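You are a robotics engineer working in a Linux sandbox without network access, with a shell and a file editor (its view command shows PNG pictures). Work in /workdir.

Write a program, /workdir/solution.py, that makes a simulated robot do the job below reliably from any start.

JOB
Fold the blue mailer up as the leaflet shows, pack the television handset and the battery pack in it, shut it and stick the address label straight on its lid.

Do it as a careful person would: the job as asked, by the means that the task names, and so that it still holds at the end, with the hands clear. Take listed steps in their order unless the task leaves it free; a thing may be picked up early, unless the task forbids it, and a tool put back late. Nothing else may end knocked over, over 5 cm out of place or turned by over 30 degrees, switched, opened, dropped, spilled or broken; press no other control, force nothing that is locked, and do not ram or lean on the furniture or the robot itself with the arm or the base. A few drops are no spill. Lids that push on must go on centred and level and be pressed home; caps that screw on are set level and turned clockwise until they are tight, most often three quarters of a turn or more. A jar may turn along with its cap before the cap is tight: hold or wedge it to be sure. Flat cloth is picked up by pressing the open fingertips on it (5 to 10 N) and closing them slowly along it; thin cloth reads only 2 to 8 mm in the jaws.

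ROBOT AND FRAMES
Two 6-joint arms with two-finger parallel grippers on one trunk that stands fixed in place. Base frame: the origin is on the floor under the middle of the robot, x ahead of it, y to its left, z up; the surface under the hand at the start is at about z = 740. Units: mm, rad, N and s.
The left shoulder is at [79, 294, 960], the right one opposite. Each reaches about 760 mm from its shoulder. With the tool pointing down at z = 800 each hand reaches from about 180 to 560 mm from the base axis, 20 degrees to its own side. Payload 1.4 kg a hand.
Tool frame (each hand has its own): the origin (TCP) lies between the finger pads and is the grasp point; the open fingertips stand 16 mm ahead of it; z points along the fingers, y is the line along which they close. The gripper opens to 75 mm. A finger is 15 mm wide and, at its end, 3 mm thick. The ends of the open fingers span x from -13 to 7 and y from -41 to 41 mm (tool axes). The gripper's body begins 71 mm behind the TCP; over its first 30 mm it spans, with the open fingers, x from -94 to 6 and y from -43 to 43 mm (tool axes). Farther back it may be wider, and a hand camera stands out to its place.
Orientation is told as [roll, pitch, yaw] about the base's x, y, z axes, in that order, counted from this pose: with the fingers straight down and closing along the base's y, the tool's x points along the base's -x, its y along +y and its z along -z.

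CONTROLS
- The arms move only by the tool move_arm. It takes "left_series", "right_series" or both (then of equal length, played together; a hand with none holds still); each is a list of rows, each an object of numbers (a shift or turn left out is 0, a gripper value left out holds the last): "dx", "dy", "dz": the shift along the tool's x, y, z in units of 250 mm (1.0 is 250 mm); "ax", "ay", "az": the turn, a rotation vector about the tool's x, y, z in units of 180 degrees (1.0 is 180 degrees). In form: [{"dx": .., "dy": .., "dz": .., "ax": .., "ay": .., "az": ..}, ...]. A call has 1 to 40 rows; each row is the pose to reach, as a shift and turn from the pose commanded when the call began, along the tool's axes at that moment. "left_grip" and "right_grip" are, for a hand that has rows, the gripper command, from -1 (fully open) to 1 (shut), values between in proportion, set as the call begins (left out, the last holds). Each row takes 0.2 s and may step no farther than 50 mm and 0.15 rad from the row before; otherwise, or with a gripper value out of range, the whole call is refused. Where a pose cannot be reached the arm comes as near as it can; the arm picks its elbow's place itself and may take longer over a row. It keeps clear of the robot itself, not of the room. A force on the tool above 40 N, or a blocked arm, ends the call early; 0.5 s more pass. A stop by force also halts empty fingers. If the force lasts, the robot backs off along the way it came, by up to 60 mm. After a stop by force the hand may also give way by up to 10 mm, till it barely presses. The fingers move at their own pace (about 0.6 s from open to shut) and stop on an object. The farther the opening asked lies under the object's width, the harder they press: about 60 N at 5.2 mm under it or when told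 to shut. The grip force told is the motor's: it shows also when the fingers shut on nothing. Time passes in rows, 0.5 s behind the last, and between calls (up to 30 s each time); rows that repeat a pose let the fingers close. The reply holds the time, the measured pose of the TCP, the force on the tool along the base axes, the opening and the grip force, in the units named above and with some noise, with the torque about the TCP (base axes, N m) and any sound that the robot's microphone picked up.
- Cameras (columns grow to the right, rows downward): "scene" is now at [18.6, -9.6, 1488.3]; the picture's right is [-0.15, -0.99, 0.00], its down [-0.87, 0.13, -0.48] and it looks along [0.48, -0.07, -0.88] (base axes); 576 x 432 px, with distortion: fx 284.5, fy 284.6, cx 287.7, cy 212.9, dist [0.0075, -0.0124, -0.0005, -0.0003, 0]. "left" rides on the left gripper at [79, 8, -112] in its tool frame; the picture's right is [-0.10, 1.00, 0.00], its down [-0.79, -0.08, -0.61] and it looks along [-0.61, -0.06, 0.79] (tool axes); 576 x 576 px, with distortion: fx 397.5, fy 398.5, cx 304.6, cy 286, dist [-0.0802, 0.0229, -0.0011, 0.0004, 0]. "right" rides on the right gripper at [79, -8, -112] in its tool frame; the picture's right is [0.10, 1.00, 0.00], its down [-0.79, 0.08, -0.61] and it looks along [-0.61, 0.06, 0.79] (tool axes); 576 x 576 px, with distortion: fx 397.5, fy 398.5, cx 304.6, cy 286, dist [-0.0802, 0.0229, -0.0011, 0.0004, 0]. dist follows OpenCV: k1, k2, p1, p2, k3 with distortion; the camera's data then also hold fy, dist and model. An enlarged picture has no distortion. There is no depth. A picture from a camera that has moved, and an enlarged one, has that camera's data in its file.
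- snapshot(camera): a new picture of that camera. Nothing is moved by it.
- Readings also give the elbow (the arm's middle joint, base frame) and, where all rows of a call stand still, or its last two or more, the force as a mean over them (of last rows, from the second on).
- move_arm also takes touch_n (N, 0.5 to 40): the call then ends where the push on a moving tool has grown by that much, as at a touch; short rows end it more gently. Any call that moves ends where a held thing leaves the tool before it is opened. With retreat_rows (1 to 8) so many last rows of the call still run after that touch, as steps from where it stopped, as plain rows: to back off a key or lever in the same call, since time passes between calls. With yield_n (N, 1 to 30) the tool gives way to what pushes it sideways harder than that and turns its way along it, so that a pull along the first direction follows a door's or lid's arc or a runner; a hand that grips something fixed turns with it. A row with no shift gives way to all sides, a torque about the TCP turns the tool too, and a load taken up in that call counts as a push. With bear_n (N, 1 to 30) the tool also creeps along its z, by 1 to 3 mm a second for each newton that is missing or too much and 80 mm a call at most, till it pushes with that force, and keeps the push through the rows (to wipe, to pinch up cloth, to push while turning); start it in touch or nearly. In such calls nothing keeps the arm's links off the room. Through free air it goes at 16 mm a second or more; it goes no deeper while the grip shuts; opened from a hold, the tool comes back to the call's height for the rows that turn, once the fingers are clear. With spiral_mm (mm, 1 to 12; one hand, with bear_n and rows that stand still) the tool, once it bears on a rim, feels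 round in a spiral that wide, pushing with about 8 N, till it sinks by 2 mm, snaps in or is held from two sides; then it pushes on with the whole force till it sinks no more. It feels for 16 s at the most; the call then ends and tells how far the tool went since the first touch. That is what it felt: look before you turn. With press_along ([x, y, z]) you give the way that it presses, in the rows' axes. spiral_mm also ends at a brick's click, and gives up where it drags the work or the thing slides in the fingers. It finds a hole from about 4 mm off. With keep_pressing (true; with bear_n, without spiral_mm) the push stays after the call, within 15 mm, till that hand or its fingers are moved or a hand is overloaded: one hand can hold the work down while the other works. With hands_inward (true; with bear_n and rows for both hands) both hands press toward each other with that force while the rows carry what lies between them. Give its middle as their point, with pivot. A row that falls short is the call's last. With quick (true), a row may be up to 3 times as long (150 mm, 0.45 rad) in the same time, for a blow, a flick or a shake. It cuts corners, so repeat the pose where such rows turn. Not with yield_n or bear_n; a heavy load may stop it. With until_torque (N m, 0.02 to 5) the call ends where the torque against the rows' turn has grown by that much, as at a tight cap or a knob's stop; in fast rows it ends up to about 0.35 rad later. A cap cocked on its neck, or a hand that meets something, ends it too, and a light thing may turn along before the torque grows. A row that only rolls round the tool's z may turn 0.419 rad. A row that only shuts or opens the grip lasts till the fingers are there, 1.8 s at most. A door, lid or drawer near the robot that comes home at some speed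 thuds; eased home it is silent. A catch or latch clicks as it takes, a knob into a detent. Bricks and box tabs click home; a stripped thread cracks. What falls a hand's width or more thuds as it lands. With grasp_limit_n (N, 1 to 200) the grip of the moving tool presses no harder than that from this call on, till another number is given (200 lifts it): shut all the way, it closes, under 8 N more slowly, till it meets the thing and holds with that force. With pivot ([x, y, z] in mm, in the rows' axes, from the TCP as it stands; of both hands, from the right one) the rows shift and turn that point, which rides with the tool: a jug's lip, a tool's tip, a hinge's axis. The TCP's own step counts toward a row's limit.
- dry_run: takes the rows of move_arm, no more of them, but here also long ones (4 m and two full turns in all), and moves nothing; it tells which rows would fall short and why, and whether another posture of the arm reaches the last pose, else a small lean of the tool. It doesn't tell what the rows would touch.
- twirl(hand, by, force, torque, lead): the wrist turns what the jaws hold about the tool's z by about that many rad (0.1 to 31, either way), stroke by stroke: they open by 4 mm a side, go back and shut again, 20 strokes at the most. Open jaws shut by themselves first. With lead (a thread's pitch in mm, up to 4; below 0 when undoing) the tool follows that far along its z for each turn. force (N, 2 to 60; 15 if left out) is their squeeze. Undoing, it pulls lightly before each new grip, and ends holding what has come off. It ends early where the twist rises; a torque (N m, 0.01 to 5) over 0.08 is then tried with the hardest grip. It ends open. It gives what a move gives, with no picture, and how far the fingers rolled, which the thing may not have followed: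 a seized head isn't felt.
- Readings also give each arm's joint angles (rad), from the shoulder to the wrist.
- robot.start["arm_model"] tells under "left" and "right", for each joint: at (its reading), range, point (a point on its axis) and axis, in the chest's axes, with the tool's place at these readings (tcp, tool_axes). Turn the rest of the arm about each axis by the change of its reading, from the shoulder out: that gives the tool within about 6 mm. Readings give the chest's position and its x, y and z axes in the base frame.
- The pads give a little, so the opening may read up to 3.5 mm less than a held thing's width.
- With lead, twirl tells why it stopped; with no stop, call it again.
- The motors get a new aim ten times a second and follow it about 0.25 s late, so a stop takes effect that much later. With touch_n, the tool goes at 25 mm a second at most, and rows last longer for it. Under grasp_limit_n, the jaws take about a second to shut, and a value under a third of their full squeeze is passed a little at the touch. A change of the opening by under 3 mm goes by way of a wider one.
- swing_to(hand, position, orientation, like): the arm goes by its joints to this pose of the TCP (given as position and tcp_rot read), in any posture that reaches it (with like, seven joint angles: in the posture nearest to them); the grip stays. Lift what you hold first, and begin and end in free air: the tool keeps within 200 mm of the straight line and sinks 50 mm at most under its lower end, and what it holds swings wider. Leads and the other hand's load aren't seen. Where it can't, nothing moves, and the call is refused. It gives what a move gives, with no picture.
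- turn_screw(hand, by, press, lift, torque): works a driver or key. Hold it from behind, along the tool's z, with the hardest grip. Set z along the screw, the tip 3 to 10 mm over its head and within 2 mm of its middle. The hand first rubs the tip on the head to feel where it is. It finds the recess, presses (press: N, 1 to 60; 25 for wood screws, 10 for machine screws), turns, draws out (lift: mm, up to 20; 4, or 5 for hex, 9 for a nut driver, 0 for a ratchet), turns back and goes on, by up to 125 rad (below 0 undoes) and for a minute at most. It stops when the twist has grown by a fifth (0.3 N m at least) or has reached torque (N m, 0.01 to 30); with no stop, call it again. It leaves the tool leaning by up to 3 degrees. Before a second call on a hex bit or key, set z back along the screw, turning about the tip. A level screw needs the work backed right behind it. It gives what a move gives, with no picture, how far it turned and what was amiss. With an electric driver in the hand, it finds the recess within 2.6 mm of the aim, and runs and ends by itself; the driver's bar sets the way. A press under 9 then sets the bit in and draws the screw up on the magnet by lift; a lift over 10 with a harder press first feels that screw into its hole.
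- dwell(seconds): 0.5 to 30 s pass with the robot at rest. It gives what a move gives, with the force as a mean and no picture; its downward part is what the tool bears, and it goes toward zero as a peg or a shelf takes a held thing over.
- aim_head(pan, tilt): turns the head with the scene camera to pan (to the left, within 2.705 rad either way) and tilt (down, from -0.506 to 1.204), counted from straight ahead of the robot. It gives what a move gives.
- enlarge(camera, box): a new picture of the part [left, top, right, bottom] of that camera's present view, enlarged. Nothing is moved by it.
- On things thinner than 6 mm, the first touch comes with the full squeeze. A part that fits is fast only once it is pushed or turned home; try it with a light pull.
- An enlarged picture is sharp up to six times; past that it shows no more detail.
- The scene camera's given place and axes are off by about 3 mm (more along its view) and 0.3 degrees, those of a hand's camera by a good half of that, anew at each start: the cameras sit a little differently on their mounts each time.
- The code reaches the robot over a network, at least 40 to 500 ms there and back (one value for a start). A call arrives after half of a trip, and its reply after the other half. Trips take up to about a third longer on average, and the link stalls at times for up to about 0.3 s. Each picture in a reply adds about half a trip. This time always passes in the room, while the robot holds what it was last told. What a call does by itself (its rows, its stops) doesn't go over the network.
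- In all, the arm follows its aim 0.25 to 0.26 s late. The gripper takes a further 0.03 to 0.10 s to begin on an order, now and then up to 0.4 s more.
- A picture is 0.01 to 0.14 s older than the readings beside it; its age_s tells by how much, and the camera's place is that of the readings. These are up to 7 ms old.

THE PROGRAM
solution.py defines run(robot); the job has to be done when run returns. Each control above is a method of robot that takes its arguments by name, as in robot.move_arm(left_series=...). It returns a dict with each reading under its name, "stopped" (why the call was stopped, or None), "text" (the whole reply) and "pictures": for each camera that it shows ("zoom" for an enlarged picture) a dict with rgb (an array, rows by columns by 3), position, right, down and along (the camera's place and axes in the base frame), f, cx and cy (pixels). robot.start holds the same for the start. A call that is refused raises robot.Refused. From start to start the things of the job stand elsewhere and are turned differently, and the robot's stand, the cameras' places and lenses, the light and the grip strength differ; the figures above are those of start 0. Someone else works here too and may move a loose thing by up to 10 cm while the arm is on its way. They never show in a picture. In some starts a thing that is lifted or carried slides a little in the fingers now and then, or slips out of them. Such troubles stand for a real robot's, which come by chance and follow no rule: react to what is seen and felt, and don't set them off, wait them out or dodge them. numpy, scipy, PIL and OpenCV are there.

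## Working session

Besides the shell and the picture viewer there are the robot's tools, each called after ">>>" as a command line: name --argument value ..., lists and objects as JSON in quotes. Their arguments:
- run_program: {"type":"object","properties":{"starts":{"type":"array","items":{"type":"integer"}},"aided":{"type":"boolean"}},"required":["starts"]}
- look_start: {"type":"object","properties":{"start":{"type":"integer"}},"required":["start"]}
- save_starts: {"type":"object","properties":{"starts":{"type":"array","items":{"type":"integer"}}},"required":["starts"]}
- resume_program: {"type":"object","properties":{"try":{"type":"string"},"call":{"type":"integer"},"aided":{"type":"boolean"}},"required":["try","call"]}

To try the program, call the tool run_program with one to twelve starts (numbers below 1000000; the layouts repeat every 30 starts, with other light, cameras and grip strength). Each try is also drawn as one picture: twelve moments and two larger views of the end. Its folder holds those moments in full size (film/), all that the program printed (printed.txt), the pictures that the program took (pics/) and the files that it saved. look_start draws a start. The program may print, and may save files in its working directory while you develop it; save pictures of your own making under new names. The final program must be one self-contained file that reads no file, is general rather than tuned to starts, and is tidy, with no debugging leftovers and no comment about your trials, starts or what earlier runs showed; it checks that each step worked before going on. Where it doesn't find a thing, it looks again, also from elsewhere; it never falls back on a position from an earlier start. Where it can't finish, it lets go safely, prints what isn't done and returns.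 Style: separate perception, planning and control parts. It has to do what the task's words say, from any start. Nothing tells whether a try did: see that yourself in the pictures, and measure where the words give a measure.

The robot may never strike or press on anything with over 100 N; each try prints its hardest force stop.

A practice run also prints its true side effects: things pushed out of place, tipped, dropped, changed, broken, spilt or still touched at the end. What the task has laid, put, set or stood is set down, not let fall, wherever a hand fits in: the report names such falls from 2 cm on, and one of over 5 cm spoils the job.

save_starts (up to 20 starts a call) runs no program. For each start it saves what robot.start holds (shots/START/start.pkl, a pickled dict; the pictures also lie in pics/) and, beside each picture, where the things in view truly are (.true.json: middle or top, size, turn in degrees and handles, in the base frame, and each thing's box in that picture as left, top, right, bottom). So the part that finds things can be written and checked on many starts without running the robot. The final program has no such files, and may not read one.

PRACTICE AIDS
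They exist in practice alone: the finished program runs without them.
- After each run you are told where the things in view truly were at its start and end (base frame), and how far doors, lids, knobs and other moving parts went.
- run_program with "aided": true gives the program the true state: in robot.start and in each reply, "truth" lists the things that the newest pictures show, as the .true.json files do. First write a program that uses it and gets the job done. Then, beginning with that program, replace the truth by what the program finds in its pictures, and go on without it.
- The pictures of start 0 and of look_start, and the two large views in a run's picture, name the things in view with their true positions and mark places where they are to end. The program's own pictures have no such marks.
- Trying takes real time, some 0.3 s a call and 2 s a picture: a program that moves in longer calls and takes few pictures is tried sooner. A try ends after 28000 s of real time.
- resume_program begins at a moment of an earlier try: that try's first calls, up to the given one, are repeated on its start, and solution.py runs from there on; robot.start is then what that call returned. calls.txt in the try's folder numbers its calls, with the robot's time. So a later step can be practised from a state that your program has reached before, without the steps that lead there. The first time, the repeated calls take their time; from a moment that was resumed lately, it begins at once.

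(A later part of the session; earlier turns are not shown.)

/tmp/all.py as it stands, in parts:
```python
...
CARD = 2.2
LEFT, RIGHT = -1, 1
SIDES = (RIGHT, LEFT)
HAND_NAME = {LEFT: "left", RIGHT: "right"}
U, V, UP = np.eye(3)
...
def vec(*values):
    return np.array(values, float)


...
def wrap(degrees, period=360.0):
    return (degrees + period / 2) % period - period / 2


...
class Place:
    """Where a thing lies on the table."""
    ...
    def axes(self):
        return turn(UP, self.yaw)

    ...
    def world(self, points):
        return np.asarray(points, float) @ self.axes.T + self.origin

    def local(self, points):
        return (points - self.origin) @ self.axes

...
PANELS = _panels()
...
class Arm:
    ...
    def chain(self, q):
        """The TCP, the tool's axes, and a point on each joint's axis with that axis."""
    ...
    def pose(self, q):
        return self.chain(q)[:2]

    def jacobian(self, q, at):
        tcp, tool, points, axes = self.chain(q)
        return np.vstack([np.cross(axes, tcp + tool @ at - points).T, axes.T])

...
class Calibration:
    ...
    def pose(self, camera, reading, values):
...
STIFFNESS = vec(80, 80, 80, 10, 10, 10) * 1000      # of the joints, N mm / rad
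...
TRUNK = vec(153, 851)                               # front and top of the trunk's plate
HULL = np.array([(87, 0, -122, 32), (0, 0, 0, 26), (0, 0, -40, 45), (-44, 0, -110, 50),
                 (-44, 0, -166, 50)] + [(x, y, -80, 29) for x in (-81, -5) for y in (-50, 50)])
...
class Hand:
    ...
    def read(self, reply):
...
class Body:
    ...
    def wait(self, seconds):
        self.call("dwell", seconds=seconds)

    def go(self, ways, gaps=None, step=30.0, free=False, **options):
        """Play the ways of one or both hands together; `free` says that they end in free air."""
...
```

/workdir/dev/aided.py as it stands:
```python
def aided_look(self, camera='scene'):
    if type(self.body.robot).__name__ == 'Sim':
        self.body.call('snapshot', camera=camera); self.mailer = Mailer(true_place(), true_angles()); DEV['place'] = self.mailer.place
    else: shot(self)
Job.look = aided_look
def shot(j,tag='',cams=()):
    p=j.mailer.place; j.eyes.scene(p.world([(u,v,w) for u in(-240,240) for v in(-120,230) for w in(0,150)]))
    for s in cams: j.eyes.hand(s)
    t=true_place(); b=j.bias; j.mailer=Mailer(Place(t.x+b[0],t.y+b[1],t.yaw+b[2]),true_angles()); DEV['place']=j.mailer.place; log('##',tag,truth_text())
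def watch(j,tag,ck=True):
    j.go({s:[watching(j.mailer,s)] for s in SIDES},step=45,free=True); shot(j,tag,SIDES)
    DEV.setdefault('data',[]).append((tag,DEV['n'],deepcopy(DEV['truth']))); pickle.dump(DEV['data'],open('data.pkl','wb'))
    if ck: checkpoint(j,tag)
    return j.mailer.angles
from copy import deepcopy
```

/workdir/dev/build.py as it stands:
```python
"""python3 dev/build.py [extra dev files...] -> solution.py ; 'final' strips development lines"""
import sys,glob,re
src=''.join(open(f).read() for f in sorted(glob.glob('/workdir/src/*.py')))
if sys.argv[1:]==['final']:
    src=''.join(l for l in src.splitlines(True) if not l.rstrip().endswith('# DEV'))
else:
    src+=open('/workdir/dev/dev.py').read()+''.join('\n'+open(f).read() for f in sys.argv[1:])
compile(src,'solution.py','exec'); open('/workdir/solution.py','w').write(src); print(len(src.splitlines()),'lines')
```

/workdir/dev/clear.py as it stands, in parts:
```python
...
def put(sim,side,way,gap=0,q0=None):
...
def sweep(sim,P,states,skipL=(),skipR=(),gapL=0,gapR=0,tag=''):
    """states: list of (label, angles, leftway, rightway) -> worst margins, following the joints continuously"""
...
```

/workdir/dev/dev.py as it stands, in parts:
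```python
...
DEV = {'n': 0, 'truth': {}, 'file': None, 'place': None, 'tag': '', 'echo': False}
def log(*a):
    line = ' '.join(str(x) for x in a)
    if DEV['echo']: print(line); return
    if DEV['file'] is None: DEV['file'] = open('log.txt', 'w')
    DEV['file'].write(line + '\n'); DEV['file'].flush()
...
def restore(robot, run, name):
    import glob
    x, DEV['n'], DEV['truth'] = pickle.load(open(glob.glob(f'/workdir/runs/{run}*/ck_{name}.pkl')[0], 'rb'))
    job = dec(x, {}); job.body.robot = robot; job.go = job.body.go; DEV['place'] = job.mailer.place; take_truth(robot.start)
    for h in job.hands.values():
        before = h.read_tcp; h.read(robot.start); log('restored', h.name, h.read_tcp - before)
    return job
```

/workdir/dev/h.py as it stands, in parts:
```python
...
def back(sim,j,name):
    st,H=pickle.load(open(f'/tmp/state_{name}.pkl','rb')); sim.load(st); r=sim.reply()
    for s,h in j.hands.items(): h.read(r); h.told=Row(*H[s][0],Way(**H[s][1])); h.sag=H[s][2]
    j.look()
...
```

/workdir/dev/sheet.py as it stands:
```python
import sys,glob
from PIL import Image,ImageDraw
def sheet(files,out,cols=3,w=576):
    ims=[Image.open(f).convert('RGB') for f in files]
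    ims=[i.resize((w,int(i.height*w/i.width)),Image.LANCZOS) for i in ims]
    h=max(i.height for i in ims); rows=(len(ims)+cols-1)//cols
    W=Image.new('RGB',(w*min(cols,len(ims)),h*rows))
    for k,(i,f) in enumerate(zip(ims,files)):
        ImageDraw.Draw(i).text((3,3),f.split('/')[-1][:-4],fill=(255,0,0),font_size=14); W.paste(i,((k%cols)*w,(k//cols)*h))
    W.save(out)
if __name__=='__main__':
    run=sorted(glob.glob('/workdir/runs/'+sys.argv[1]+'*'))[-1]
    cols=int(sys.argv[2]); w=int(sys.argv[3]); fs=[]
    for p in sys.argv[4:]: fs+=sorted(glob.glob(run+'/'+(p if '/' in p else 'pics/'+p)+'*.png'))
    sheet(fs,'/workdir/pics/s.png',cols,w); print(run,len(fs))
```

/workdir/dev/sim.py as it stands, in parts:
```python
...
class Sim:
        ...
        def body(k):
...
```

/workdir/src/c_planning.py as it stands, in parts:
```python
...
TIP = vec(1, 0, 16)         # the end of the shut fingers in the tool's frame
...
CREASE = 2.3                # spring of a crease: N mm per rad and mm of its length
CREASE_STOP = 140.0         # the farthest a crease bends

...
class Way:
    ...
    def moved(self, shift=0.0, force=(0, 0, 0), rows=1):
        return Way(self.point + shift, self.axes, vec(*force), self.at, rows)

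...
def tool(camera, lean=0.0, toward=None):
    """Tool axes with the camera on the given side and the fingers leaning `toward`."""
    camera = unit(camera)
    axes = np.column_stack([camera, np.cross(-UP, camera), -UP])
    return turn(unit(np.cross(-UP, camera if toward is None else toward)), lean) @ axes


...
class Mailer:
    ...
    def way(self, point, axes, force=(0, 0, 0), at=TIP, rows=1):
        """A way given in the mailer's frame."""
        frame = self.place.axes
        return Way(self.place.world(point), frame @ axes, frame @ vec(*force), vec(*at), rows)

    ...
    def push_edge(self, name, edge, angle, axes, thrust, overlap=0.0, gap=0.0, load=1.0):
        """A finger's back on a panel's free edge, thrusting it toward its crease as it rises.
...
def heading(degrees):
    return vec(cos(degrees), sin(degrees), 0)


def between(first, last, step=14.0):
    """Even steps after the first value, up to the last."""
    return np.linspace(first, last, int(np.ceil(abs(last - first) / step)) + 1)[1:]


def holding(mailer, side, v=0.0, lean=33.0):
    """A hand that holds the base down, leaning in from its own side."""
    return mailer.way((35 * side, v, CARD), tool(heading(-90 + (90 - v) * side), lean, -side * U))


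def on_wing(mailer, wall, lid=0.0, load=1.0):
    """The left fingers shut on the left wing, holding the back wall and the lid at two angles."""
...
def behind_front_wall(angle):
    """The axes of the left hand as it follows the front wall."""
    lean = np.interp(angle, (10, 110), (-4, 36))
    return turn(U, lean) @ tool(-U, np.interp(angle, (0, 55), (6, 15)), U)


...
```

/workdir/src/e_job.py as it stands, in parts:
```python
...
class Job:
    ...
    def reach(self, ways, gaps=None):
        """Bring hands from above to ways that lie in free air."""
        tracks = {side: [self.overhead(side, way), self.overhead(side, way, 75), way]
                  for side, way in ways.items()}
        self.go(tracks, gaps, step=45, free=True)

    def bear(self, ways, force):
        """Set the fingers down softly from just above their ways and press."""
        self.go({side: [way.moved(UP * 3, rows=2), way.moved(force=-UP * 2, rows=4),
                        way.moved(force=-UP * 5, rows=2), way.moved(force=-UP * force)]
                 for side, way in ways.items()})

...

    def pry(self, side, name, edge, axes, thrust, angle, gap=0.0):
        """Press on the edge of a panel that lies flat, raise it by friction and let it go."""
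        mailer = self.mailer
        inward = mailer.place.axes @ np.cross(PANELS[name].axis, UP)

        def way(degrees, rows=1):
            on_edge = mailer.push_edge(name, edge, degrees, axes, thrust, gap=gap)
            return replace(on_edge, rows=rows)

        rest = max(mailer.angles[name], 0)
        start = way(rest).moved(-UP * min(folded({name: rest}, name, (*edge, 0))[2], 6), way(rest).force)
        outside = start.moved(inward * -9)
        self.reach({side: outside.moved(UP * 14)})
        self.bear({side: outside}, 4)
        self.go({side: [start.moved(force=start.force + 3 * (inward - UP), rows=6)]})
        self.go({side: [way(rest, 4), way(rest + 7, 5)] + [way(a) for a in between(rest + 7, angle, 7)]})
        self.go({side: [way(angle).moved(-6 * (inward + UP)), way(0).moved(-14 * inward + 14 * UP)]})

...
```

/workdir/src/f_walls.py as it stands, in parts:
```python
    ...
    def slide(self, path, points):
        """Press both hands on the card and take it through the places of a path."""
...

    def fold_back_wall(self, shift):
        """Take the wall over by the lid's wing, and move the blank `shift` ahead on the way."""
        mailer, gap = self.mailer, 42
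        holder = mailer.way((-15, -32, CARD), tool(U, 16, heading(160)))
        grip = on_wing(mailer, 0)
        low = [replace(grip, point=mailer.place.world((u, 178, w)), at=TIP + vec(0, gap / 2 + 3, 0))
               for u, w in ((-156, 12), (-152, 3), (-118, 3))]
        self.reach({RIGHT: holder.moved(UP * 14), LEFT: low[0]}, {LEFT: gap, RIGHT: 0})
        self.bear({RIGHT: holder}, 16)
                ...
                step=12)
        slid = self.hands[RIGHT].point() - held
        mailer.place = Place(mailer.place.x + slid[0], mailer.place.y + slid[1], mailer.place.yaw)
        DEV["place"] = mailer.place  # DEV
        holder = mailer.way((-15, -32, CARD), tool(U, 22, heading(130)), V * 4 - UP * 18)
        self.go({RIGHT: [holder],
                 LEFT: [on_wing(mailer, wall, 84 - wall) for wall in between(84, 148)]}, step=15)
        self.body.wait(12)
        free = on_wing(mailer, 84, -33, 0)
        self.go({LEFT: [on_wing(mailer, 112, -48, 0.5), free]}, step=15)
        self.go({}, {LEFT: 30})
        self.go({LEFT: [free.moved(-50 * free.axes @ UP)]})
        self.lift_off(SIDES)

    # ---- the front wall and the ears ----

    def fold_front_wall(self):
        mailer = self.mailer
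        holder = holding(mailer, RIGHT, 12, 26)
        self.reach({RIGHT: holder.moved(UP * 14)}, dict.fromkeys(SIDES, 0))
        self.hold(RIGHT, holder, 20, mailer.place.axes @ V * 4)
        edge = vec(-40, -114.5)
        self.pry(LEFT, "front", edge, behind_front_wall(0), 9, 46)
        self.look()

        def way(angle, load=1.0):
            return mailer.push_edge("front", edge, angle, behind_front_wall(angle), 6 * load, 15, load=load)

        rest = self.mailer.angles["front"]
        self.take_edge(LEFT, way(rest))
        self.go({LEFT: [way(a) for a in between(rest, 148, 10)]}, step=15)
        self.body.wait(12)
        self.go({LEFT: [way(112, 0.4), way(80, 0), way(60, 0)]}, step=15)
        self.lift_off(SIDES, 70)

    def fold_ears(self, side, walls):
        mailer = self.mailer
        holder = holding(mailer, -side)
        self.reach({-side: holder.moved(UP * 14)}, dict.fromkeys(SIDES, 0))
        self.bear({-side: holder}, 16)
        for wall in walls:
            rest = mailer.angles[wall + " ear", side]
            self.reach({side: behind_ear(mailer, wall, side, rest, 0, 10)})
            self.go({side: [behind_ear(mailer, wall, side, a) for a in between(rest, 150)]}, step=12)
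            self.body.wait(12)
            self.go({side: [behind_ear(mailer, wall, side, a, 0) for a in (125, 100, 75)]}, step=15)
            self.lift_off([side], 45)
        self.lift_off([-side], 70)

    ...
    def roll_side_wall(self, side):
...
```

>>> resume_program --try "025_start15" --call 46 --aided true

```text
start 15: the program ran to its end; ended at 161 s after 31 calls; force stops 0; side effects: order is still touched; picture: runs/032_start15/film.png
truly, at the start (base frame, mm): blue mailer middle [424.0, -19.0, 741.0], turned -68.0 degrees; television handset middle [454.0, 353.0, 749.0], turned 38.0 degrees; blue mailer inside top [428.0, -17.0, 743.0], turned -68.0 degrees; battery pack middle [337.0, 358.0, 748.0], turned -22.0 degrees; address label middle [425.0, -375.0, 815.0], turned -100.0 degrees; blue mailer left inner wall middle [349.0, 163.0, 741.0], turned to 0.0 degrees (shut 90.0, open 0.0); blue mailer left wall top middle [362.0, 132.0, 741.0], turned to 0.0 degrees (shut 90.0, open 0.0); blue mailer left outer wall middle [375.0, 101.0, 741.0], turned to -0.0 degrees (shut 90.0, open 0.0); blue mailer left back ear middle [455.0, 123.0, 741.0], turned to 0.0 degrees (shut 90.0, open 0.0); blue mailer left front ear middle [302.0, 59.0, 741.0], turned to -0.0 degrees (shut 90.0, open 0.0); blue mailer front wall middle [346.0, -51.0, 741.0], turned to 0.0 degrees (shut 90.0, open 0.0); blue mailer left lid wing middle [537.0, 147.0, 741.0], turned to 0.0 degrees (shut 90.0, open 0.0); blue mailer right front ear middle [392.0, -160.0, 741.0], turned to -0.0 degrees (shut 90.0, open 0.0); blue mailer back wall middle [502.0, 14.0, 741.0], turned to -0.0 degrees (shut 90.0, open 0.0); blue mailer right outer wall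 middle [473.0, -138.0, 741.0], turned to -0.0 degrees (shut 90.0, open 0.0); blue mailer right wall top middle [486.0, -169.0, 741.0], turned to 0.0 degrees (shut 90.0, open 0.0)
truly, at the end (base frame, mm): blue mailer middle [319.0, 2.0, 741.0], turned -89.0 degrees; television handset middle [454.0, 353.0, 749.0], turned 38.0 degrees; blue mailer inside top [323.0, 2.0, 743.0], turned -89.0 degrees; battery pack middle [337.0, 358.0, 748.0], turned -22.0 degrees; address label middle [425.0, -375.0, 815.0], turned -100.0 degrees; blue mailer back wall middle [377.0, 4.0, 772.0], turned to 82.9 degrees (shut 90.0, open 0.0); blue mailer front wall middle [235.0, 0.0, 742.0], turned to 0.3 degrees (shut 90.0, open 0.0); blue mailer right outer wall middle [322.0, -127.0, 741.0], turned to 0.0 degrees (shut 90.0, open 0.0); blue mailer right back ear middle [395.0, -109.0, 768.0], turned to -40.8 degrees (shut 90.0, open 0.0); blue mailer left front ear middle [233.0, 119.0, 742.0], turned to 0.3 degrees (shut 90.0, open 0.0); blue mailer right front ear middle [239.0, -118.0, 742.0], turned to 0.1 degrees (shut 90.0, open 0.0); blue mailer right wall top middle [323.0, -160.0, 742.0], turned to 0.4 degrees (shut 90.0, open 0.0); blue mailer lid middle [419.0, 5.0, 838.0], turned to -39.3 degrees (shut 90.0, open 0.0); blue mailer right lid wing middle [422.0, -105.0, 838.0], turned to 0.2 degrees (shut 90.0, open 0.0); blue mailer right inner wall middle [324.0, -194.0, 742.0], turned to 0.0 degrees (shut 90.0, open 0.0); blue mailer left outer wall middle [316.0, 131.0, 742.0], turned to 0.1 degrees (shut 90.0, open 0.0)
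truly, parts that move: blue mailer left inner wall turns from 90 (shut) to 0 (open) degrees: 0 at the start, 0 to 0 on the way, -0 at the end; blue mailer left wall top turns from 90 (shut) to 0 (open) degrees: 0 at the start, 0 to 0.5 on the way, 0.5 at the end; blue mailer left outer wall turns from 90 (shut) to 0 (open) degrees: -0 at the start, -0 to 0.4 on the way, 0.1 at the end; blue mailer left back ear turns from 90 (shut) to 0 (open) degrees: 0 at the start, -72.7 to 0.2 on the way, -40.8 at the end; blue mailer left front ear turns from 90 (shut) to 0 (open) degrees: -0 at the start, -0 to 0.3 on the way, 0.3 at the end; blue mailer front wall turns from 90 (shut) to 0 (open) degrees: 0 at the start, 0 to 0.4 on the way, 0.3 at the end; blue mailer left lid wing turns from 90 (shut) to 0 (open) degrees: 0 at the start, 0 to 55.1 on the way, 20.3 at the end; blue mailer right front ear turns from 90 (shut) to 0 (open) degrees: -0 at the start, -0 to 0.1 on the way, 0.1 at the end
ck wing 56
ck back 72
EXC Setback('the left hand does not reach its place')
```

```bash
cd /workdir && grep -v '^  File\|^    \S\|^           ' runs/032*/log.txt | cut -c1-230; python3 dev/sheet.py 032 4 380 'film/*'
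```

```text
restored right [-0.7  0.3 -0.2]
restored left [-1.2 -0.5 -0.2]
[47] reach<open_wing t=83 |r[ 69 166  15] F[-1  1  2] g0 |l[-323  -46  244] F[ 1 -2 -1] g0 box(301,7,-88,t0)
[48] bear<open_wing t=86 |r[ 71 166   3] F[ 0  0 18] g0 box(301,7,-88,t0)
[49] reach<pry t=88 |l[-148  173   15] F[0 3 2] g0 box(301,7,-88,t0)
[50] bear<pry t=91 |l[-150  170   -2] F[-2 -2  6] g0 box(301,7,-88,t0)
[51] pry<open_wing t=93 |l[-137  171   -1] F[-11  -1   3] g0 box(301,7,-88,t0)
[52] pry<open_wing t=98 |l[-117  172   41] F[-8 -4  3] g0 box(301,7,-88,t0) Lw=55
[53] pry<open_wing t=99 |l[-156  173   13] F[ 2  3 -1] g0 box(301,7,-88,t0) Lw=25
[54] lift_off<open_wing t=101 |r[ 68 169  55] F[ 2 -3 -1] g0 |l[-156  175   63] F[ 0 -1 -2] g0 box(301,7,-88,t0) Lw=25
## wing box(301,7,-88,t0) Lw=25
[56] checkpoint<run t=103 box(301,7,-88,t0) Lw=25
=== checkpoint wing at call 56
[57] reach<fold_back_wall t=107 |r[-15 -33  16] F[0 0 1] g0 |l[-138  178   27] F[-1  0  2] g42 box(301,7,-88,t0) Lw=25
[58] bear<fold_back_wall t=110 |r[-12 -35   5] F[ 1 -1 21] g0 box(301,7,-88,t0) Lw=25
[59] fold_back_wall<run t=112 |l[-100  175   18] F[-2 -4  1] g42 box(301,7,-88,t0) Lw=25
[60] fold_back_wall<run t=114 |l[-101  176   19] F[ 0  5 -1] g2 box(301,7,-88,t0) Lw=47
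[61] fold_back_wall<run t=119 |r[-8 -6  5] F[  0 -13  23] g0 |l[-102  118  110] F[-3  3  2] g2 box(319,2,-89,t0) B=53 L=21 Lw=20
TRUNK left [353.6 117.  771.8] -16
TRUNK left [348.7 116.7 763.5] -27
[62] fold_back_wall<run t=122 |r[-12 -38   5] F[ 0 -5 22] g0 |l[-108  -13   93] F[-8  4 18] g2 box(319,2,-89,t0) B=145 L=-63 Lbe=-21 Lw=19
[63] fold_back_wall<run t=135 |l[-109  -17   82] F[-2  5 10] g2 box(319,2,-89,t0) B=159 L=-80 Rbe=-73 Lbe=-73 Lw=21
[64] fold_back_wall<run t=137 |l[-108   88  111] F[ 0 -4  0] g2 box(319,2,-89,t0) B=83 L=-35 Rbe=-73 Lbe=-41 Lw=20
[65] fold_back_wall<run t=139 |l[-108   87  112] F[ 0  1 -1] g30 box(319,2,-89,t0) B=83 L=-39 Rbe=-73 Lbe=-41 Lw=20
[66] fold_back_wall<run t=140 |l[-155   87  132] F[ 1  0 -2] g30 box(319,2,-89,t0) B=83 L=-39 Rbe=-41 Lbe=-41 Lw=20
[67] lift_off<fold_back_wall t=142 |r[-15 -36  57] F[ 0  0 -2] g0 |l[-155   90  184] F[ 1 -1 -2] g30 box(319,2,-89,t0) B=83 L=-39 Rbe=-41 Lbe=-41 Lw=20
[68] watch<run t=146 |r[231 -38 128] F[-2 -1  0] g0 |l[-229  -40  130] F[1 0 2] g30 box(319,2,-89,t0) B=83 L=-39 Rbe=-41 Lbe=-41 Lw=20
## back box(319,2,-89,t0) B=83 L=-39 Rbe=-41 Lbe=-41 Lw=20
[72] checkpoint<watch t=148 box(319,2,-89,t0) B=83 L=-39 Rbe=-41 Lbe=-41 Lw=20
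=== checkpoint back at call 72
[73] reach<fold_front_wall t=152 |r[36  9 15] F[1 1 2] g0 |l[-230  -36  129] F[0 0 1] g0 box(319,2,-89,t0) B=83 L=-39 Rbe=-41 Lbe=-41 Lw=20
[74] bear<hold t=156 |r[41  6  3] F[ 1 -1 24] g0 box(319,2,-89,t0) B=83 L=-39 Rbe=-41 Lbe=-41 Lw=20
[75] hold<fold_front_wall t=157 |r[43  2  2] F[ 0  2 25] g0 box(319,2,-89,t0) B=83 L=-39 Rbe=-41 Lbe=-41 Lw=20
TRUNK left [200.5  42.6 784.5] -3
TRUNK left [200.5  42.3 754. ] -27
[76] reach<pry t=161 |l[ -37 -125   42] F[0 0 2] g0
      > left hand out of reach, approached as far as the arm can: row 19 (row 19: the arm would meet the robot's body; short by 25.0 mm and 0.0 rad) box(319,2,-89,t0) B=83 L=-39 Rbe=-41 Lbe=-41 Lw=20
Traceback (most recent call last):
Refused: it found no way there; nothing moved

The above exception was the direct cause of the following exception:

Traceback (most recent call last):
<run_path>.Setback: the left hand does not reach its place

real time 138
/workdir/runs/032_start15 12
```

View /workdir/pics/s.png

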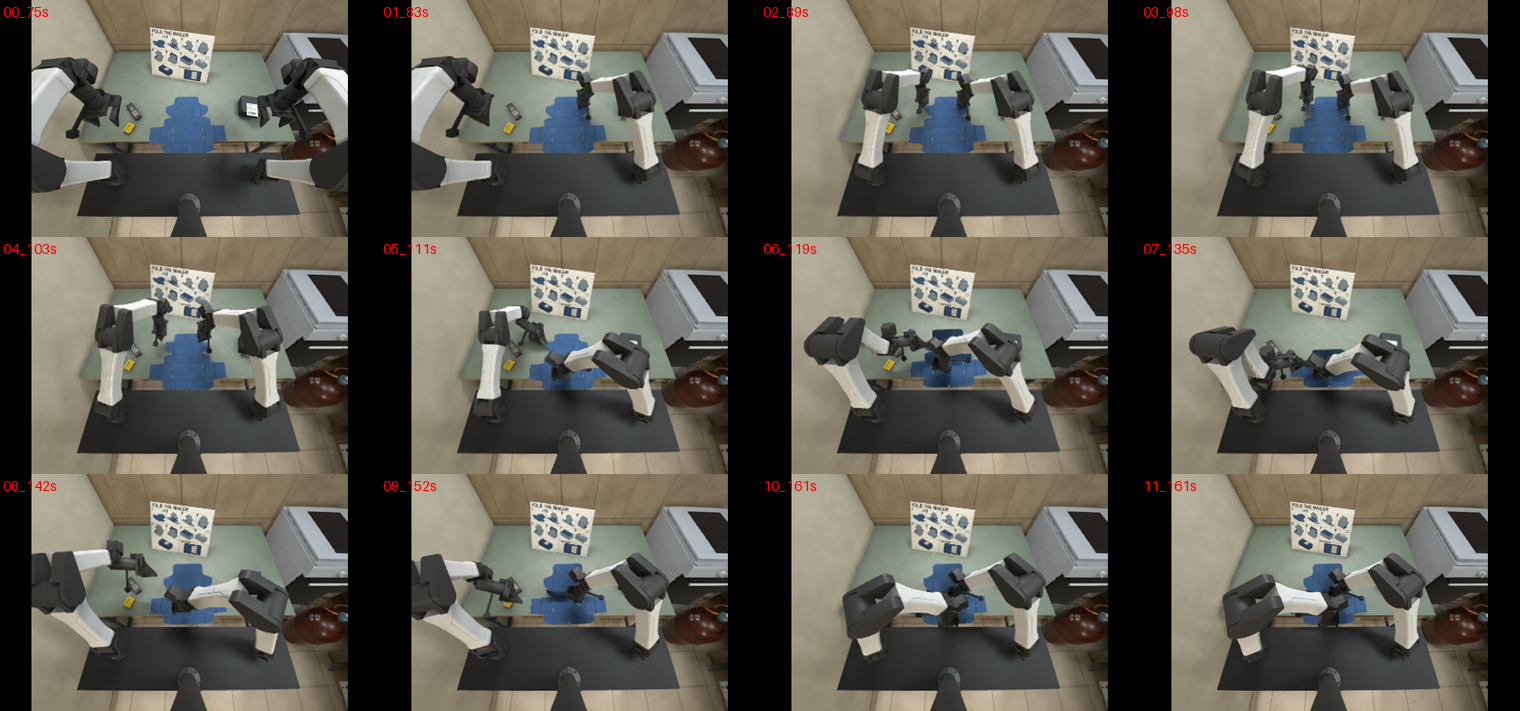

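```bash
cd /workdir && cat > /tmp/s1.py <<'E'
exec(open('/workdir/dev/h.py').read())
sim=Sim(Place(390,17,-90),[])
for P,B,L in ((Place(328,8,-88),148,-64),(Place(305,17,-90),136,-52),(Place(305,17,-90),136,-60),(Place(305,60,-90),136,-60),(Place(305,100,-90),136,-60),(Place(305,17,-90),136,-70)):
    m=Mailer(P,dict.fromkeys(PANELS,0.)); arm=sim.arms['left']; q=None
    for b in np.linspace(0,B,8):
        w=on_wing(m,b,min(0,(b-84)/(B-84)*L) if b>84 else 0); q,e,_=put(sim,LEFT,w,0,q)
    c=q+arm.jacobian(q,w.at)[:3].T@w.force/STIFFNESS; tcp,axes=arm.pose(c)
    out=(tcp+HULL[:,:3]@axes.T)[:,::2]-TRUNK
    print(P,B,L,'F',w.force,'cmd tcp',tcp,'gaps',(np.linalg.norm(out.clip(0),axis=1)+out.max(1).clip(None,0)-HULL[:,3]).round())
    H=m.way((-15,-32,CARD),tool(U,22,heading(130)),V*4-UP*18)
    sweep(sim,P,[(f'{b:.0f}',{'back':b,'lid':(b-84)/(B-84)*L,('wing',LEFT):20},on_wing(m,b,(b-84)/(B-84)*L),H) for b in np.linspace(84,B,5)],skipL=[('f0,f1,f2','wing'),('f0,f1','lid')],skipR=[('f0,f1,f2','base'),('f0,f1,f2','table'),('f0,f1','front')])
E
python3 /tmp/s1.py | cut -c1-250
```

```text
Place(x=328, y=8, yaw=-88) 148 -64 F [ -7.   -0.2 -11.2] cmd tcp [237.5 131.1 793.1] gaps [-23.  59.  32.  42.  38.  71. 129.   5.  82.]
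 LT=-23(148) Lc=13(148:cam>table) Lj=5(148:j3) RT=21(84) Rc=19(148:body>lid)
Place(x=305, y=17, yaw=-90) 136 -52 F [-8.3 -0.  -8.6] cmd tcp [228.8 135.3 813.6] gaps [-27.  50.  24.  40.  39.  76. 123.   3.  77.]
 LT=-27(136) Lc=20(84:f3>wingL) Lj=4(136:j3) RT=3(84) Rc=25(136:body>lid)
Place(x=305, y=17, yaw=-90) 136 -60 F [-8.6 -0.  -8.9] cmd tcp [236.4 136.6 814.8] gaps [-25.  57.  33.  55.  56.  94. 137.  20.  83.]
 LT=-25(136) Lc=20(97:f3>wingL) Lj=10(136:j3) RT=3(84) Rc=26(84:f2>front)
Place(x=305, y=60, yaw=-90) 136 -60 F [-8.6 -0.  -8.9] cmd tcp [246.3 174.6 818.3] gaps [-20.  67.  41.  60.  59. 100. 142.  26.  88.]
 LT=-20(136) Lc=20(97:f3>wingL) Lj=12(84:j5) RT=5(84) Rc=26(84:f2>front)
Place(x=305, y=100, yaw=-90) 136 -60 F [-8.6 -0.  -8.9] cmd tcp [247.6 217.7 818.5] gaps [-11.  69.  44.  67.  71. 102. 147.  29.  95.]
 LT=-11(136) Lc=20(97:f3>wingL) Lj=10(84:j5) RT=6(84) Rc=26(84:f2>front)
Place(x=305, y=17, yaw=-90) 136 -70 F [-8.9 -0.  -9.2] cmd tcp [248.7 138.6 814.9] gaps [-16.  70.  47.  76.  78. 117. 155.  43.  94.]
 LT=-16(136) Lc=20(97:f3>wingL) Lj=17(97:j5) RT=3(84) Rc=26(84:f2>front)
```

```bash
cd /workdir && python3 - <<'E'
p='src/f_walls.py'; s=open(p).read()
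a=s.index('    def fold_back_wall('); b=s.index('        free = on_wing(')
s=s[:a]+'''    def fold_back_wall(self):
        """Take the wall over by the lid's wing; the lid stays upright and so bends back."""
        mailer, gap = self.mailer, 42
        holder = mailer.way((-15, -32, CARD), tool(U, 22, heading(130)))
        grip = on_wing(mailer, 0)
        low = [replace(grip, point=mailer.place.world((u, 178, w)), at=TIP + vec(0, gap / 2 + 3, 0))
               for u, w in ((-156, 12), (-152, 3), (-118, 3))]
        self.reach({RIGHT: holder.moved(UP * 14), LEFT: low[0]}, {LEFT: gap, RIGHT: 0})
        self.bear({RIGHT: holder}, 16)
        self.go({LEFT: low[1:]}, step=9)
        self.go({LEFT: [grip.moved(rows=5)]}, {LEFT: 0})
        self.go({LEFT: [on_wing(mailer, wall, np.interp(wall, (78, WALL_STOP), (0, -64)))
                        for wall in between(0, WALL_STOP)]}, step=15)
        self.crease(LEFT)
'''+s[b:]
s=s.replace('''between(rest, 148, 10)]}, step=15)
        self.body.wait(12)''','''between(rest, WALL_STOP, 10)]}, step=15)
        self.crease(LEFT)''')
s=s.replace('''between(rest, 150)]}, step=12)
            self.body.wait(12)''','''between(rest, 146)]}, step=12)
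            self.crease(side)''')
s=s.replace('''    # ---- the front wall and the ears ----
''','''    def shift_to(self, goal):
        """Slide the blank, whose side walls still lie flat, a short way."""
        place = self.mailer.place
        goal = replace(goal, yaw=place.yaw + wrap(goal.yaw - place.yaw))
        self.slide([place, goal], {side: vec(128 * side, -12, CARD) for side in SIDES})

    # ---- the front wall and the ears ----
''')
open(p,'w').write(s)
p='src/c_planning.py'; s=open(p).read()
s=s.replace('CREASE_STOP = 140.0         # the farthest a crease bends','WALL_STOP = 139.0           # how far a wall folds before its ears meet the card')
open(p,'w').write(s)
p='src/e_job.py'; s=open(p).read()
s=s.replace('''    def pry(''','''    def crease(self, side):
        """Hold a fold, easing the push as the crease gives."""
        way = self.hands[side].way
        self.go({side: [way.moved(force=0.84 * way.force, rows=30)]})
        self.body.wait(6)

    def pry(''')
open(p,'w').write(s)
E
cat > dev/r2.py <<'E'
@guarded
def run(robot):
    j=restore(robot,'032','wing'); DEV['quiet']=('scene','hand','park','checkpoint','lift_off','bear')
    j.fold_back_wall()
    if watch(j,'back0',False)['back']<70: return
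    j.shift_to(Place(395,15,-90))
    watch(j,'back')
    j.fold_front_wall()
    if watch(j,'front')['front']<70: return
    for s in (LEFT,RIGHT): j.fold_ears(s,('front','back'))
    A=watch(j,'ears')
    if min(A[w+' ear',s] for w in('front','back') for s in SIDES)<70: return
    DEV['hook']=lambda tag: shot(j,tag,(RIGHT,LEFT))
    j.roll_side_wall(LEFT); watch(j,'sideL')
E
python3 dev/build.py dev/aided.py dev/r2.py
cat > dev/lg.sh <<'E'
grep -v '^  File\|^    \S\|^           \|^$\|^Traceback\|^The above' /workdir/runs/$1*/log.txt | sed 's/<run//; s/^\(\[[0-9]*\]\) \([a-z_]*\)<[a-z_<>]* /\1 \2 /; s/\[ */[/g; s/  */ /g' | cut -c1-${2:-200}
E
```

```text
1400 lines
```

>>> resume_program --try "032_start15" --call 56 --aided true

```text
start 15: the program ran to its end; ended at 220 s after 50 calls; force stops 0; side effects: none; picture: runs/033_start15/film.png
truly, at the start (base frame, mm): blue mailer middle [424.0, -19.0, 741.0], turned -68.0 degrees; television handset middle [454.0, 353.0, 749.0], turned 38.0 degrees; blue mailer inside top [428.0, -17.0, 743.0], turned -68.0 degrees; battery pack middle [337.0, 358.0, 748.0], turned -22.0 degrees; address label middle [425.0, -375.0, 815.0], turned -100.0 degrees; blue mailer left inner wall middle [349.0, 163.0, 741.0], turned to 0.0 degrees (shut 90.0, open 0.0); blue mailer left wall top middle [362.0, 132.0, 741.0], turned to 0.0 degrees (shut 90.0, open 0.0); blue mailer left outer wall middle [375.0, 101.0, 741.0], turned to -0.0 degrees (shut 90.0, open 0.0); blue mailer left back ear middle [455.0, 123.0, 741.0], turned to 0.0 degrees (shut 90.0, open 0.0); blue mailer left front ear middle [302.0, 59.0, 741.0], turned to -0.0 degrees (shut 90.0, open 0.0); blue mailer front wall middle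 [346.0, -51.0, 741.0], turned to 0.0 degrees (shut 90.0, open 0.0); blue mailer left lid wing middle [537.0, 147.0, 741.0], turned to 0.0 degrees (shut 90.0, open 0.0); blue mailer right front ear middle [392.0, -160.0, 741.0], turned to -0.0 degrees (shut 90.0, open 0.0); blue mailer back wall middle [502.0, 14.0, 741.0], turned to -0.0 degrees (shut 90.0, open 0.0); blue mailer right outer wall middle [473.0, -138.0, 741.0], turned to -0.0 degrees (shut 90.0, open 0.0); blue mailer right wall top middle [486.0, -169.0, 741.0], turned to 0.0 degrees (shut 90.0, open 0.0)
truly, at the end (base frame, mm): blue mailer middle [393.0, 11.0, 741.0], turned -89.0 degrees; television handset middle [454.0, 353.0, 749.0], turned 38.0 degrees; blue mailer inside top [397.0, 11.0, 743.0], turned -89.0 degrees; battery pack middle [337.0, 358.0, 748.0], turned -22.0 degrees; address label middle [425.0, -375.0, 815.0], turned -100.0 degrees; blue mailer right inner wall middle [395.0, -186.0, 742.0], turned to -0.0 degrees (shut 90.0, open 0.0); blue mailer left inner wall middle [391.0, 207.0, 742.0], turned to 0.0 degrees (shut 90.0, open 0.0); blue mailer right wall top middle [395.0, -152.0, 742.0], turned to 0.5 degrees (shut 90.0, open 0.0); blue mailer left wall top middle [391.0, 173.0, 742.0], turned to 0.5 degrees (shut 90.0, open 0.0); blue mailer right outer wall middle [394.0, -118.0, 742.0], turned to 0.1 degrees (shut 90.0, open 0.0); blue mailer left outer wall middle [391.0, 140.0, 742.0], turned to 0.0 degrees (shut 90.0, open 0.0); blue mailer right front ear middle [311.0, -109.0, 742.0], turned to 0.2 degrees (shut 90.0, open 0.0); blue mailer left front ear middle [308.0, 128.0, 742.0], turned to 0.2 degrees (shut 90.0, open 0.0); blue mailer right back ear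 middle [460.0, -107.0, 768.0], turned to -1.2 degrees (shut 90.0, open 0.0); blue mailer left back ear middle [457.0, 130.0, 768.0], turned to -1.2 degrees (shut 90.0, open 0.0); label feeder middle [465.0, -382.0, 777.0], turned -100.0 degrees
truly, parts that move: blue mailer left inner wall turns from 90 (shut) to 0 (open) degrees: 0 at the start, 0 to 0 on the way, 0 at the end; blue mailer left wall top turns from 90 (shut) to 0 (open) degrees: 0 at the start, 0 to 0.5 on the way, 0.5 at the end; blue mailer left outer wall turns from 90 (shut) to 0 (open) degrees: -0 at the start, -0 to 0.1 on the way, 0 at the end; blue mailer left back ear turns from 90 (shut) to 0 (open) degrees: 0 at the start, -2 to 0.2 on the way, -1.2 at the end; blue mailer left front ear turns from 90 (shut) to 0 (open) degrees: -0 at the start, -0 to 0.2 on the way, 0.2 at the end; blue mailer front wall turns from 90 (shut) to 0 (open) degrees: 0 at the start, 0 to 0.2 on the way, 0.1 at the end; blue mailer left lid wing turns from 90 (shut) to 0 (open) degrees: 0 at the start, 0 to 46.6 on the way, 21.7 at the end; blue mailer right front ear turns from 90 (shut) to 0 (open) degrees: -0 at the start, -0 to 0.2 on the way, 0.2 at the end
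ck back 83
ck front 106
```

```bash
cd /workdir && sh dev/lg.sh 033
```

```text
restored right [0.5 -0.3 -0.6]
restored left [-0.5 -1. 0.7]
[57] reach t=107 |r[-15 -33 16] F[-1 1 1] g0 |l[-139 177 27] F[-1 -2 2] g42 box(301,7,-88,t0) Lw=9
TRUNK right [274.5 24.9 742.2] -4
TRUNK right [274.5 24.9 742.2] -9
TRUNK right [274.5 24.9 742.2] -15
[59] fold_back_wall t=112 |l[-106 177 16] F[-3 -4 2] g42 box(301,7,-88,t0) Lw=17
[60] fold_back_wall t=114 |l[-100 178 20] F[0 6 0] g2 box(302,6,-89,t0) Lw=47
TRUNK left [330.9 120.6 776.3] -27
TRUNK left [324.3 120.3 768.4] -43
[61] fold_back_wall t=119 |l[-110 17 105] F[-3 6 2] g2
 > left hand out of reach, approached as far as the arm can: row 20 (row 20: the arm would meet the robot's body; short by 17.0 mm and 0.052 rad) box(301,6,-89,t0) B=133 L=-61 Lw=22
TRUNK left [324.3 120.3 768.4] -42
TRUNK left [324.3 120.3 768.4] -42
TRUNK left [324.3 120.3 768.4] -41
TRUNK left [324.3 120.3 768.4] -41
TRUNK left [324.3 120.3 768.4] -40
TRUNK left [324.3 120.3 768.4] -40
TRUNK left [324.3 120.3 768.4] -39
TRUNK left [324.3 120.3 768.4] -39
TRUNK left [324.3 120.3 768.4] -38
TRUNK left [324.3 120.3 768.4] -38
TRUNK left [324.3 120.3 768.4] -37
TRUNK left [324.3 120.3 768.4] -37
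TRUNK left [324.3 120.3 768.4] -36
TRUNK left [324.3 120.3 768.4] -36
TRUNK left [324.3 120.3 768.4] -35
TRUNK left [324.3 120.3 768.4] -35
TRUNK left [324.3 120.3 768.4] -34
TRUNK left [324.3 120.3 768.4] -34
TRUNK left [324.3 120.3 768.4] -33
TRUNK left [324.3 120.3 768.4] -33
TRUNK left [324.3 120.3 768.4] -32
TRUNK left [324.3 120.3 768.4] -32
TRUNK left [324.3 120.3 768.4] -31
TRUNK left [324.3 120.3 768.4] -31
TRUNK left [324.3 120.3 768.4] -30
TRUNK left [324.3 120.3 768.4] -30
TRUNK left [324.3 120.3 768.4] -29
TRUNK left [324.3 120.3 768.4] -29
TRUNK left [324.3 120.3 768.4] -28
TRUNK left [324.3 120.3 768.4] -28
[62] crease t=126 box(301,6,-89,t0) B=135 L=-64 Lbe=-2 Lw=22
[63] crease t=133 box(301,6,-89,t0) B=135 L=-64 Lbe=-2 Lw=22
[64] fold_back_wall t=135 |l[-108 105 127] F[-2 -7 -2] g2 box(301,6,-89,t8) B=64 L=-23 Lw=23
[65] fold_back_wall t=136 |l[-102 115 146] F[-1 -1 -1] g30 box(301,6,-89,t0) B=75 L=-30 Lw=22
[66] fold_back_wall t=138 |l[-147 110 169] F[1 -1 -1] g30 box(301,6,-89,t0) B=75 L=-30 Lw=22
TRUNK right [274. 22.9 743.8] -7
TRUNK right [273.5 20.8 745.4] -2
[68] watch t=144 |r[232 -39 128] F[-2 -3 0] g0 |l[-224 -17 152] F[1 0 0] g30 box(301,6,-89,t0) B=75 L=-30 Lw=22
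[69] settle t=145 |l[-228 -43 130] F[-1 3 0] g30 box(301,6,-89,t0) B=75 L=-30 Lw=22
## back0 box(301,6,-89,t0) B=75 L=-30 Lw=22
[73] reach t=150 |r[129 -16 15] F[0 0 2] g0 |l[-127 -13 17] F[0 0 2] g0 box(301,6,-89,t0) B=75 L=-30 Lw=22
[75] slide t=155 |r[128 89 4] F[1 -3 3] g0 |l[-132 103 3] F[-2 -3 4] g0 box(400,11,-90,t0) B=75 L=-30 Lw=22
[76] slide t=156 |r[125 89 4] F[0 3 -1] g0 |l[-130 92 4] F[1 3 -1] g0 box(400,11,-89,t0) B=75 L=-30 Lw=22
[77] slide t=158 |r[126 73 4] F[-1 3 0] g0 |l[-130 82 4] F[1 2 -1] g0 box(394,11,-89,t0) B=75 L=-30 Lw=22
[79] watch t=164 |r[231 -38 132] F[0 1 0] g0 |l[-231 -39 131] F[0 0 1] g0 box(393,11,-89,t0) B=75 L=-30 Lw=22
## back box(393,11,-89,t0) B=75 L=-30 Lw=22
=== checkpoint back at call 83
[84] reach t=170 |r[36 10 14] F[0 -1 1] g0 box(393,11,-89,t0) B=67 L=-34 Lw=22
[86] hold t=174 |r[39 5 2] F[1 1 25] g0 box(393,11,-89,t0) B=67 L=-34 Lw=22
[87] reach t=179 |l[-41 -129 12] F[0 1 2] g0 box(393,11,-89,t0) B=67 L=-34 Lw=22
[89] pry t=183 |l[-41 -127 0] F[0 -1 6] g0
 > left hand out of reach, approached as far as the arm can: row 1 (row 1: the arm would meet the other arm; short by 8.0 mm and 0.017 rad) box(393,11,-89,t0) B=67 L=-34 Lw=22
[90] pry t=186 |l[-44 -131 7] F[0 0 -2] g0
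 > left hand out of reach, approached as far as the arm can: row 10 (row 10: the arm would meet the other arm; short by 3.0 mm and 0.0 rad) box(393,11,-89,t0) B=67 L=-34 Lw=22
[91] pry t=187 |l[-60 -214 4] F[2 2 0] g0
 > left hand out of reach, approached as far as the arm can: row 4 (row 4: the arm would meet the robot's body; short by 24.0 mm and 0.017 rad) box(393,11,-89,t0) B=67 L=-34 Lw=22
## box(393,11,-89,t0) B=67 L=-34 Lw=22
[93] take_edge t=188
 > left hand out of reach, approached as far as the arm can: row 1 (row 1: the arm would meet the robot's body; short by 28.0 mm and 0.0 rad) box(393,11,-89,t0) B=67 L=-34 Lw=22
[94] settle t=189 |l[-43 -143 -17] F[-2 -4 1] g0 box(393,11,-89,t0) B=67 L=-34 Lw=22
[95] take_edge t=190 |l[-43 -142 -17] F[-3 -6 0] g0
 > left hand out of reach, approached as far as the arm can: row 1 (row 1: the arm would meet the other arm; short by 4.0 mm and 0.017 rad) box(393,11,-89,t0) B=67 L=-34 Lw=22
[96] fold_front_wall t=194 |l[-61 -57 8] F[-1 -1 1] g0 box(393,11,-89,t0) B=67 L=-34 Lw=22
[97] crease t=201 |l[-59 -56 8] F[-1 -1 1] g0 box(393,11,-89,t0) B=67 L=-34 Lw=22
[98] crease t=208 box(393,11,-89,t0) B=67 L=-34 Lw=22
[99] fold_front_wall t=210 |l[-43 -122 32] F[-2 -2 0] g0 box(393,11,-89,t0) B=67 L=-34 Lw=22
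[101] watch t=217 |r[231 -40 128] F[-1 0 1] g0 |l[-238 -66 125] F[1 -3 0] g0 box(393,11,-89,t0) B=67 L=-34 Lw=22
[102] settle t=218 |l[-234 -39 131] F[2 -5 0] g0 box(393,11,-89,t0) B=67 L=-34 Lw=22
## front box(393,11,-89,t0) B=67 L=-34 Lw=22
=== checkpoint front at call 106
real time 175
```

```bash
cd /workdir && cat > /tmp/s1.py <<'E'
exec(open('/workdir/dev/h.py').read())
sim=Sim(Place(393,11,-89),[]); P=Place(393,11,-89); m=Mailer(P,dict.fromkeys(PANELS,0.))
def cmd(side,w):
    arm=sim.arms[HAND_NAME[side]]; q,e,_=put(sim,side,w); c=q+arm.jacobian(q,w.at)[:3].T@w.force/STIFFNESS; return q,c
H=holding(m,RIGHT,12,26); H=H.moved(force=-UP*20-P.axes@V*4)
L=m.push_edge('front',vec(-40,-114.5),0,behind_front_wall(0),9).moved(P.axes@V*-9,-UP*4)
for iL,iR in((1,1),(1,0)):
    a=sim.arms['left'].chain(cmd(LEFT,L)[iL]); b=sim.arms['right'].chain(cmd(RIGHT,H)[iR])
    A=a[0]+HULL[:,:3]@a[1].T; B=b[0]+HULL[:,:3]@b[1].T
    D=np.linalg.norm(A[:,None]-B[None],axis=2)-HULL[:,3][:,None]-HULL[:,3][None]
    print(iL,iR,P.local(a[0]),P.local(b[0]),D.min().round(),np.unravel_index(D.argmin(),D.shape)); print(P.local(a[2]).round().tolist(),P.local(b[2]).round().tolist())
E
python3 /tmp/s1.py | cut -c1-350; grep -l dry_run dev/*.py; grep -h -A12 "def probe\|dry_run" dev/e12.py | head -40; grep -h "would\|dry" runs/020*/printed.txt | head -5 | cut -c1-400;  python3 dev/sheet.py 033 4 380 'film/*'
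```

```text
1 1 [ -43.7 -128.3   10.1] [ 92.7 -67.3 -37.9] -30.0 (np.int64(6), np.int64(6))
[[-295.0, -328.0, 179.0], [-279.0, -316.0, 220.0], [-157.0, -222.0, 435.0], [-17.0, -116.0, 253.0], [16.0, -91.0, 180.0], [-12.0, -117.0, 144.0]] [[305.0, -338.0, 179.0], [294.0, -322.0, 220.0], [181.0, -150.0, 385.0], [87.0, -8.0, 199.0], [69.0, 20.0, 122.0], [82.0, -22.0, 92.0]]
1 0 [ -43.7 -128.3   10.1] [41.1 12.2 17. ] -9.0 (np.int64(6), np.int64(8))
[[-295.0, -328.0, 179.0], [-279.0, -316.0, 220.0], [-157.0, -222.0, 435.0], [-17.0, -116.0, 253.0], [16.0, -91.0, 180.0], [-12.0, -117.0, 144.0]] [[305.0, -338.0, 179.0], [294.0, -322.0, 220.0], [194.0, -165.0, 408.0], [85.0, 5.0, 257.0], [55.0, 54.0, 195.0], [60.0, 21.0, 154.0]]
dev/r3.py
/workdir/runs/033_start15 12
```

View /workdir/pics/s.png

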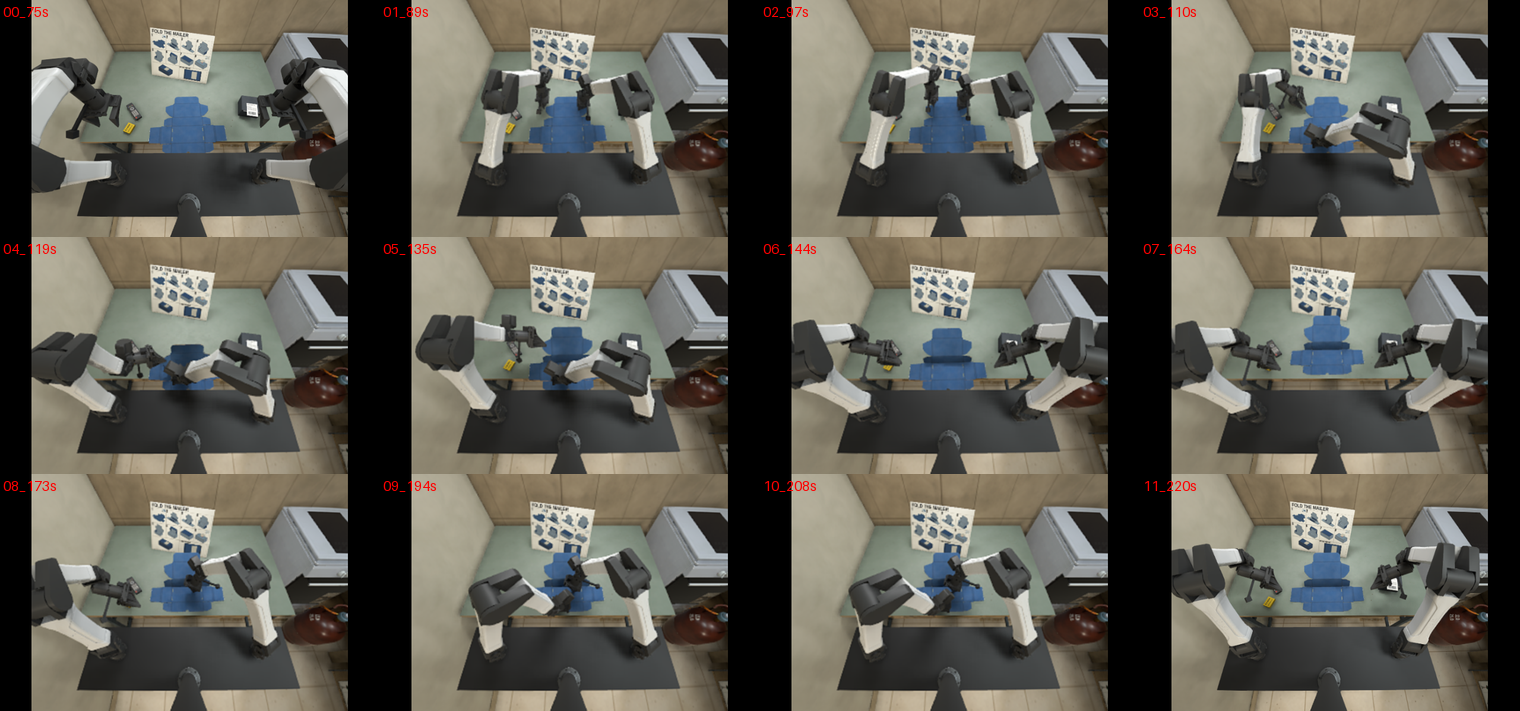

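```bash
cd /workdir && cat dev/r3.py; ls runs/024*; head -c 900 runs/024*/log.txt
```

```text
@guarded
def run(robot):
    j=Job(robot); j.park(); h=j.hands[RIGHT]; rng=np.random.default_rng(0); data=[]
    for k in range(110):
        c=rng.uniform(-200,-60); d=rng.uniform(-20,110); lean=rng.uniform(0,60); y=rng.uniform(-260,40); w=rng.choice([0,0,30,60,120])
        A=tool(heading(c),lean,heading(d)); xs=np.arange(380,140,-8.)
        ways=[h.way.toward(Way(vec(380,y,TABLE+w+60),A),s) for s in(.3,.6,1)]+[Way(vec(x,y,TABLE+w),A) for x in xs]
        rows=[Row(v.tcp,v.axes,None,None,None) for v in ways]
        r=robot.dry_run(right_series=h.series(rows)); data.append((A,y,w,xs,r['text']))
        if k<3: log(r['text'][:900],list(r))
    pickle.dump(data,open('dry.pkl','wb'))
    r=robot.swing_to(hand='right',position=[300,-300,950],orientation=[0,0,0]); log(r['text'])
calls.txt
dry.pkl
film
film.png
log.txt
pics
printed.txt
solution.py
[1] park<run t=2 |r[ 249 -330  244] F[0 1 1] g75 |l[248 330 245] F[ 3 -1  1] g75
right hand would fall short: row 24, 25, 26, 27, 28, 29, 30, 31, 32, 33 (row 24: the arm would meet the robot's body; short by 8.0 mm and 0.0 rad; no clear posture reaches the last pose from here) ['stopped', 'text', 'right hand would fall short', 'pictures']
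right hand would fall short: row 25, 26, 27, 28, 29, 30, 31, 32, 33 (row 25: the arm would meet the robot's body; short by 4.0 mm and 0.0 rad; no clear posture reaches the last pose from here) ['stopped', 'text', 'right hand would fall short', 'pictures']
right hand would fall short: row 20, 21, 22, 23, 24, 25, 26, 27, 28, 29, 30, 31, 32, 33 (row 20: the arm would meet the robot's body; short by 4.0 mm and 0.0 rad; no clear posture reaches the last pose from here) ['stopped', 'text', 'right hand would fall short', 'pictures']
t: 23.9
left_position: [248
```

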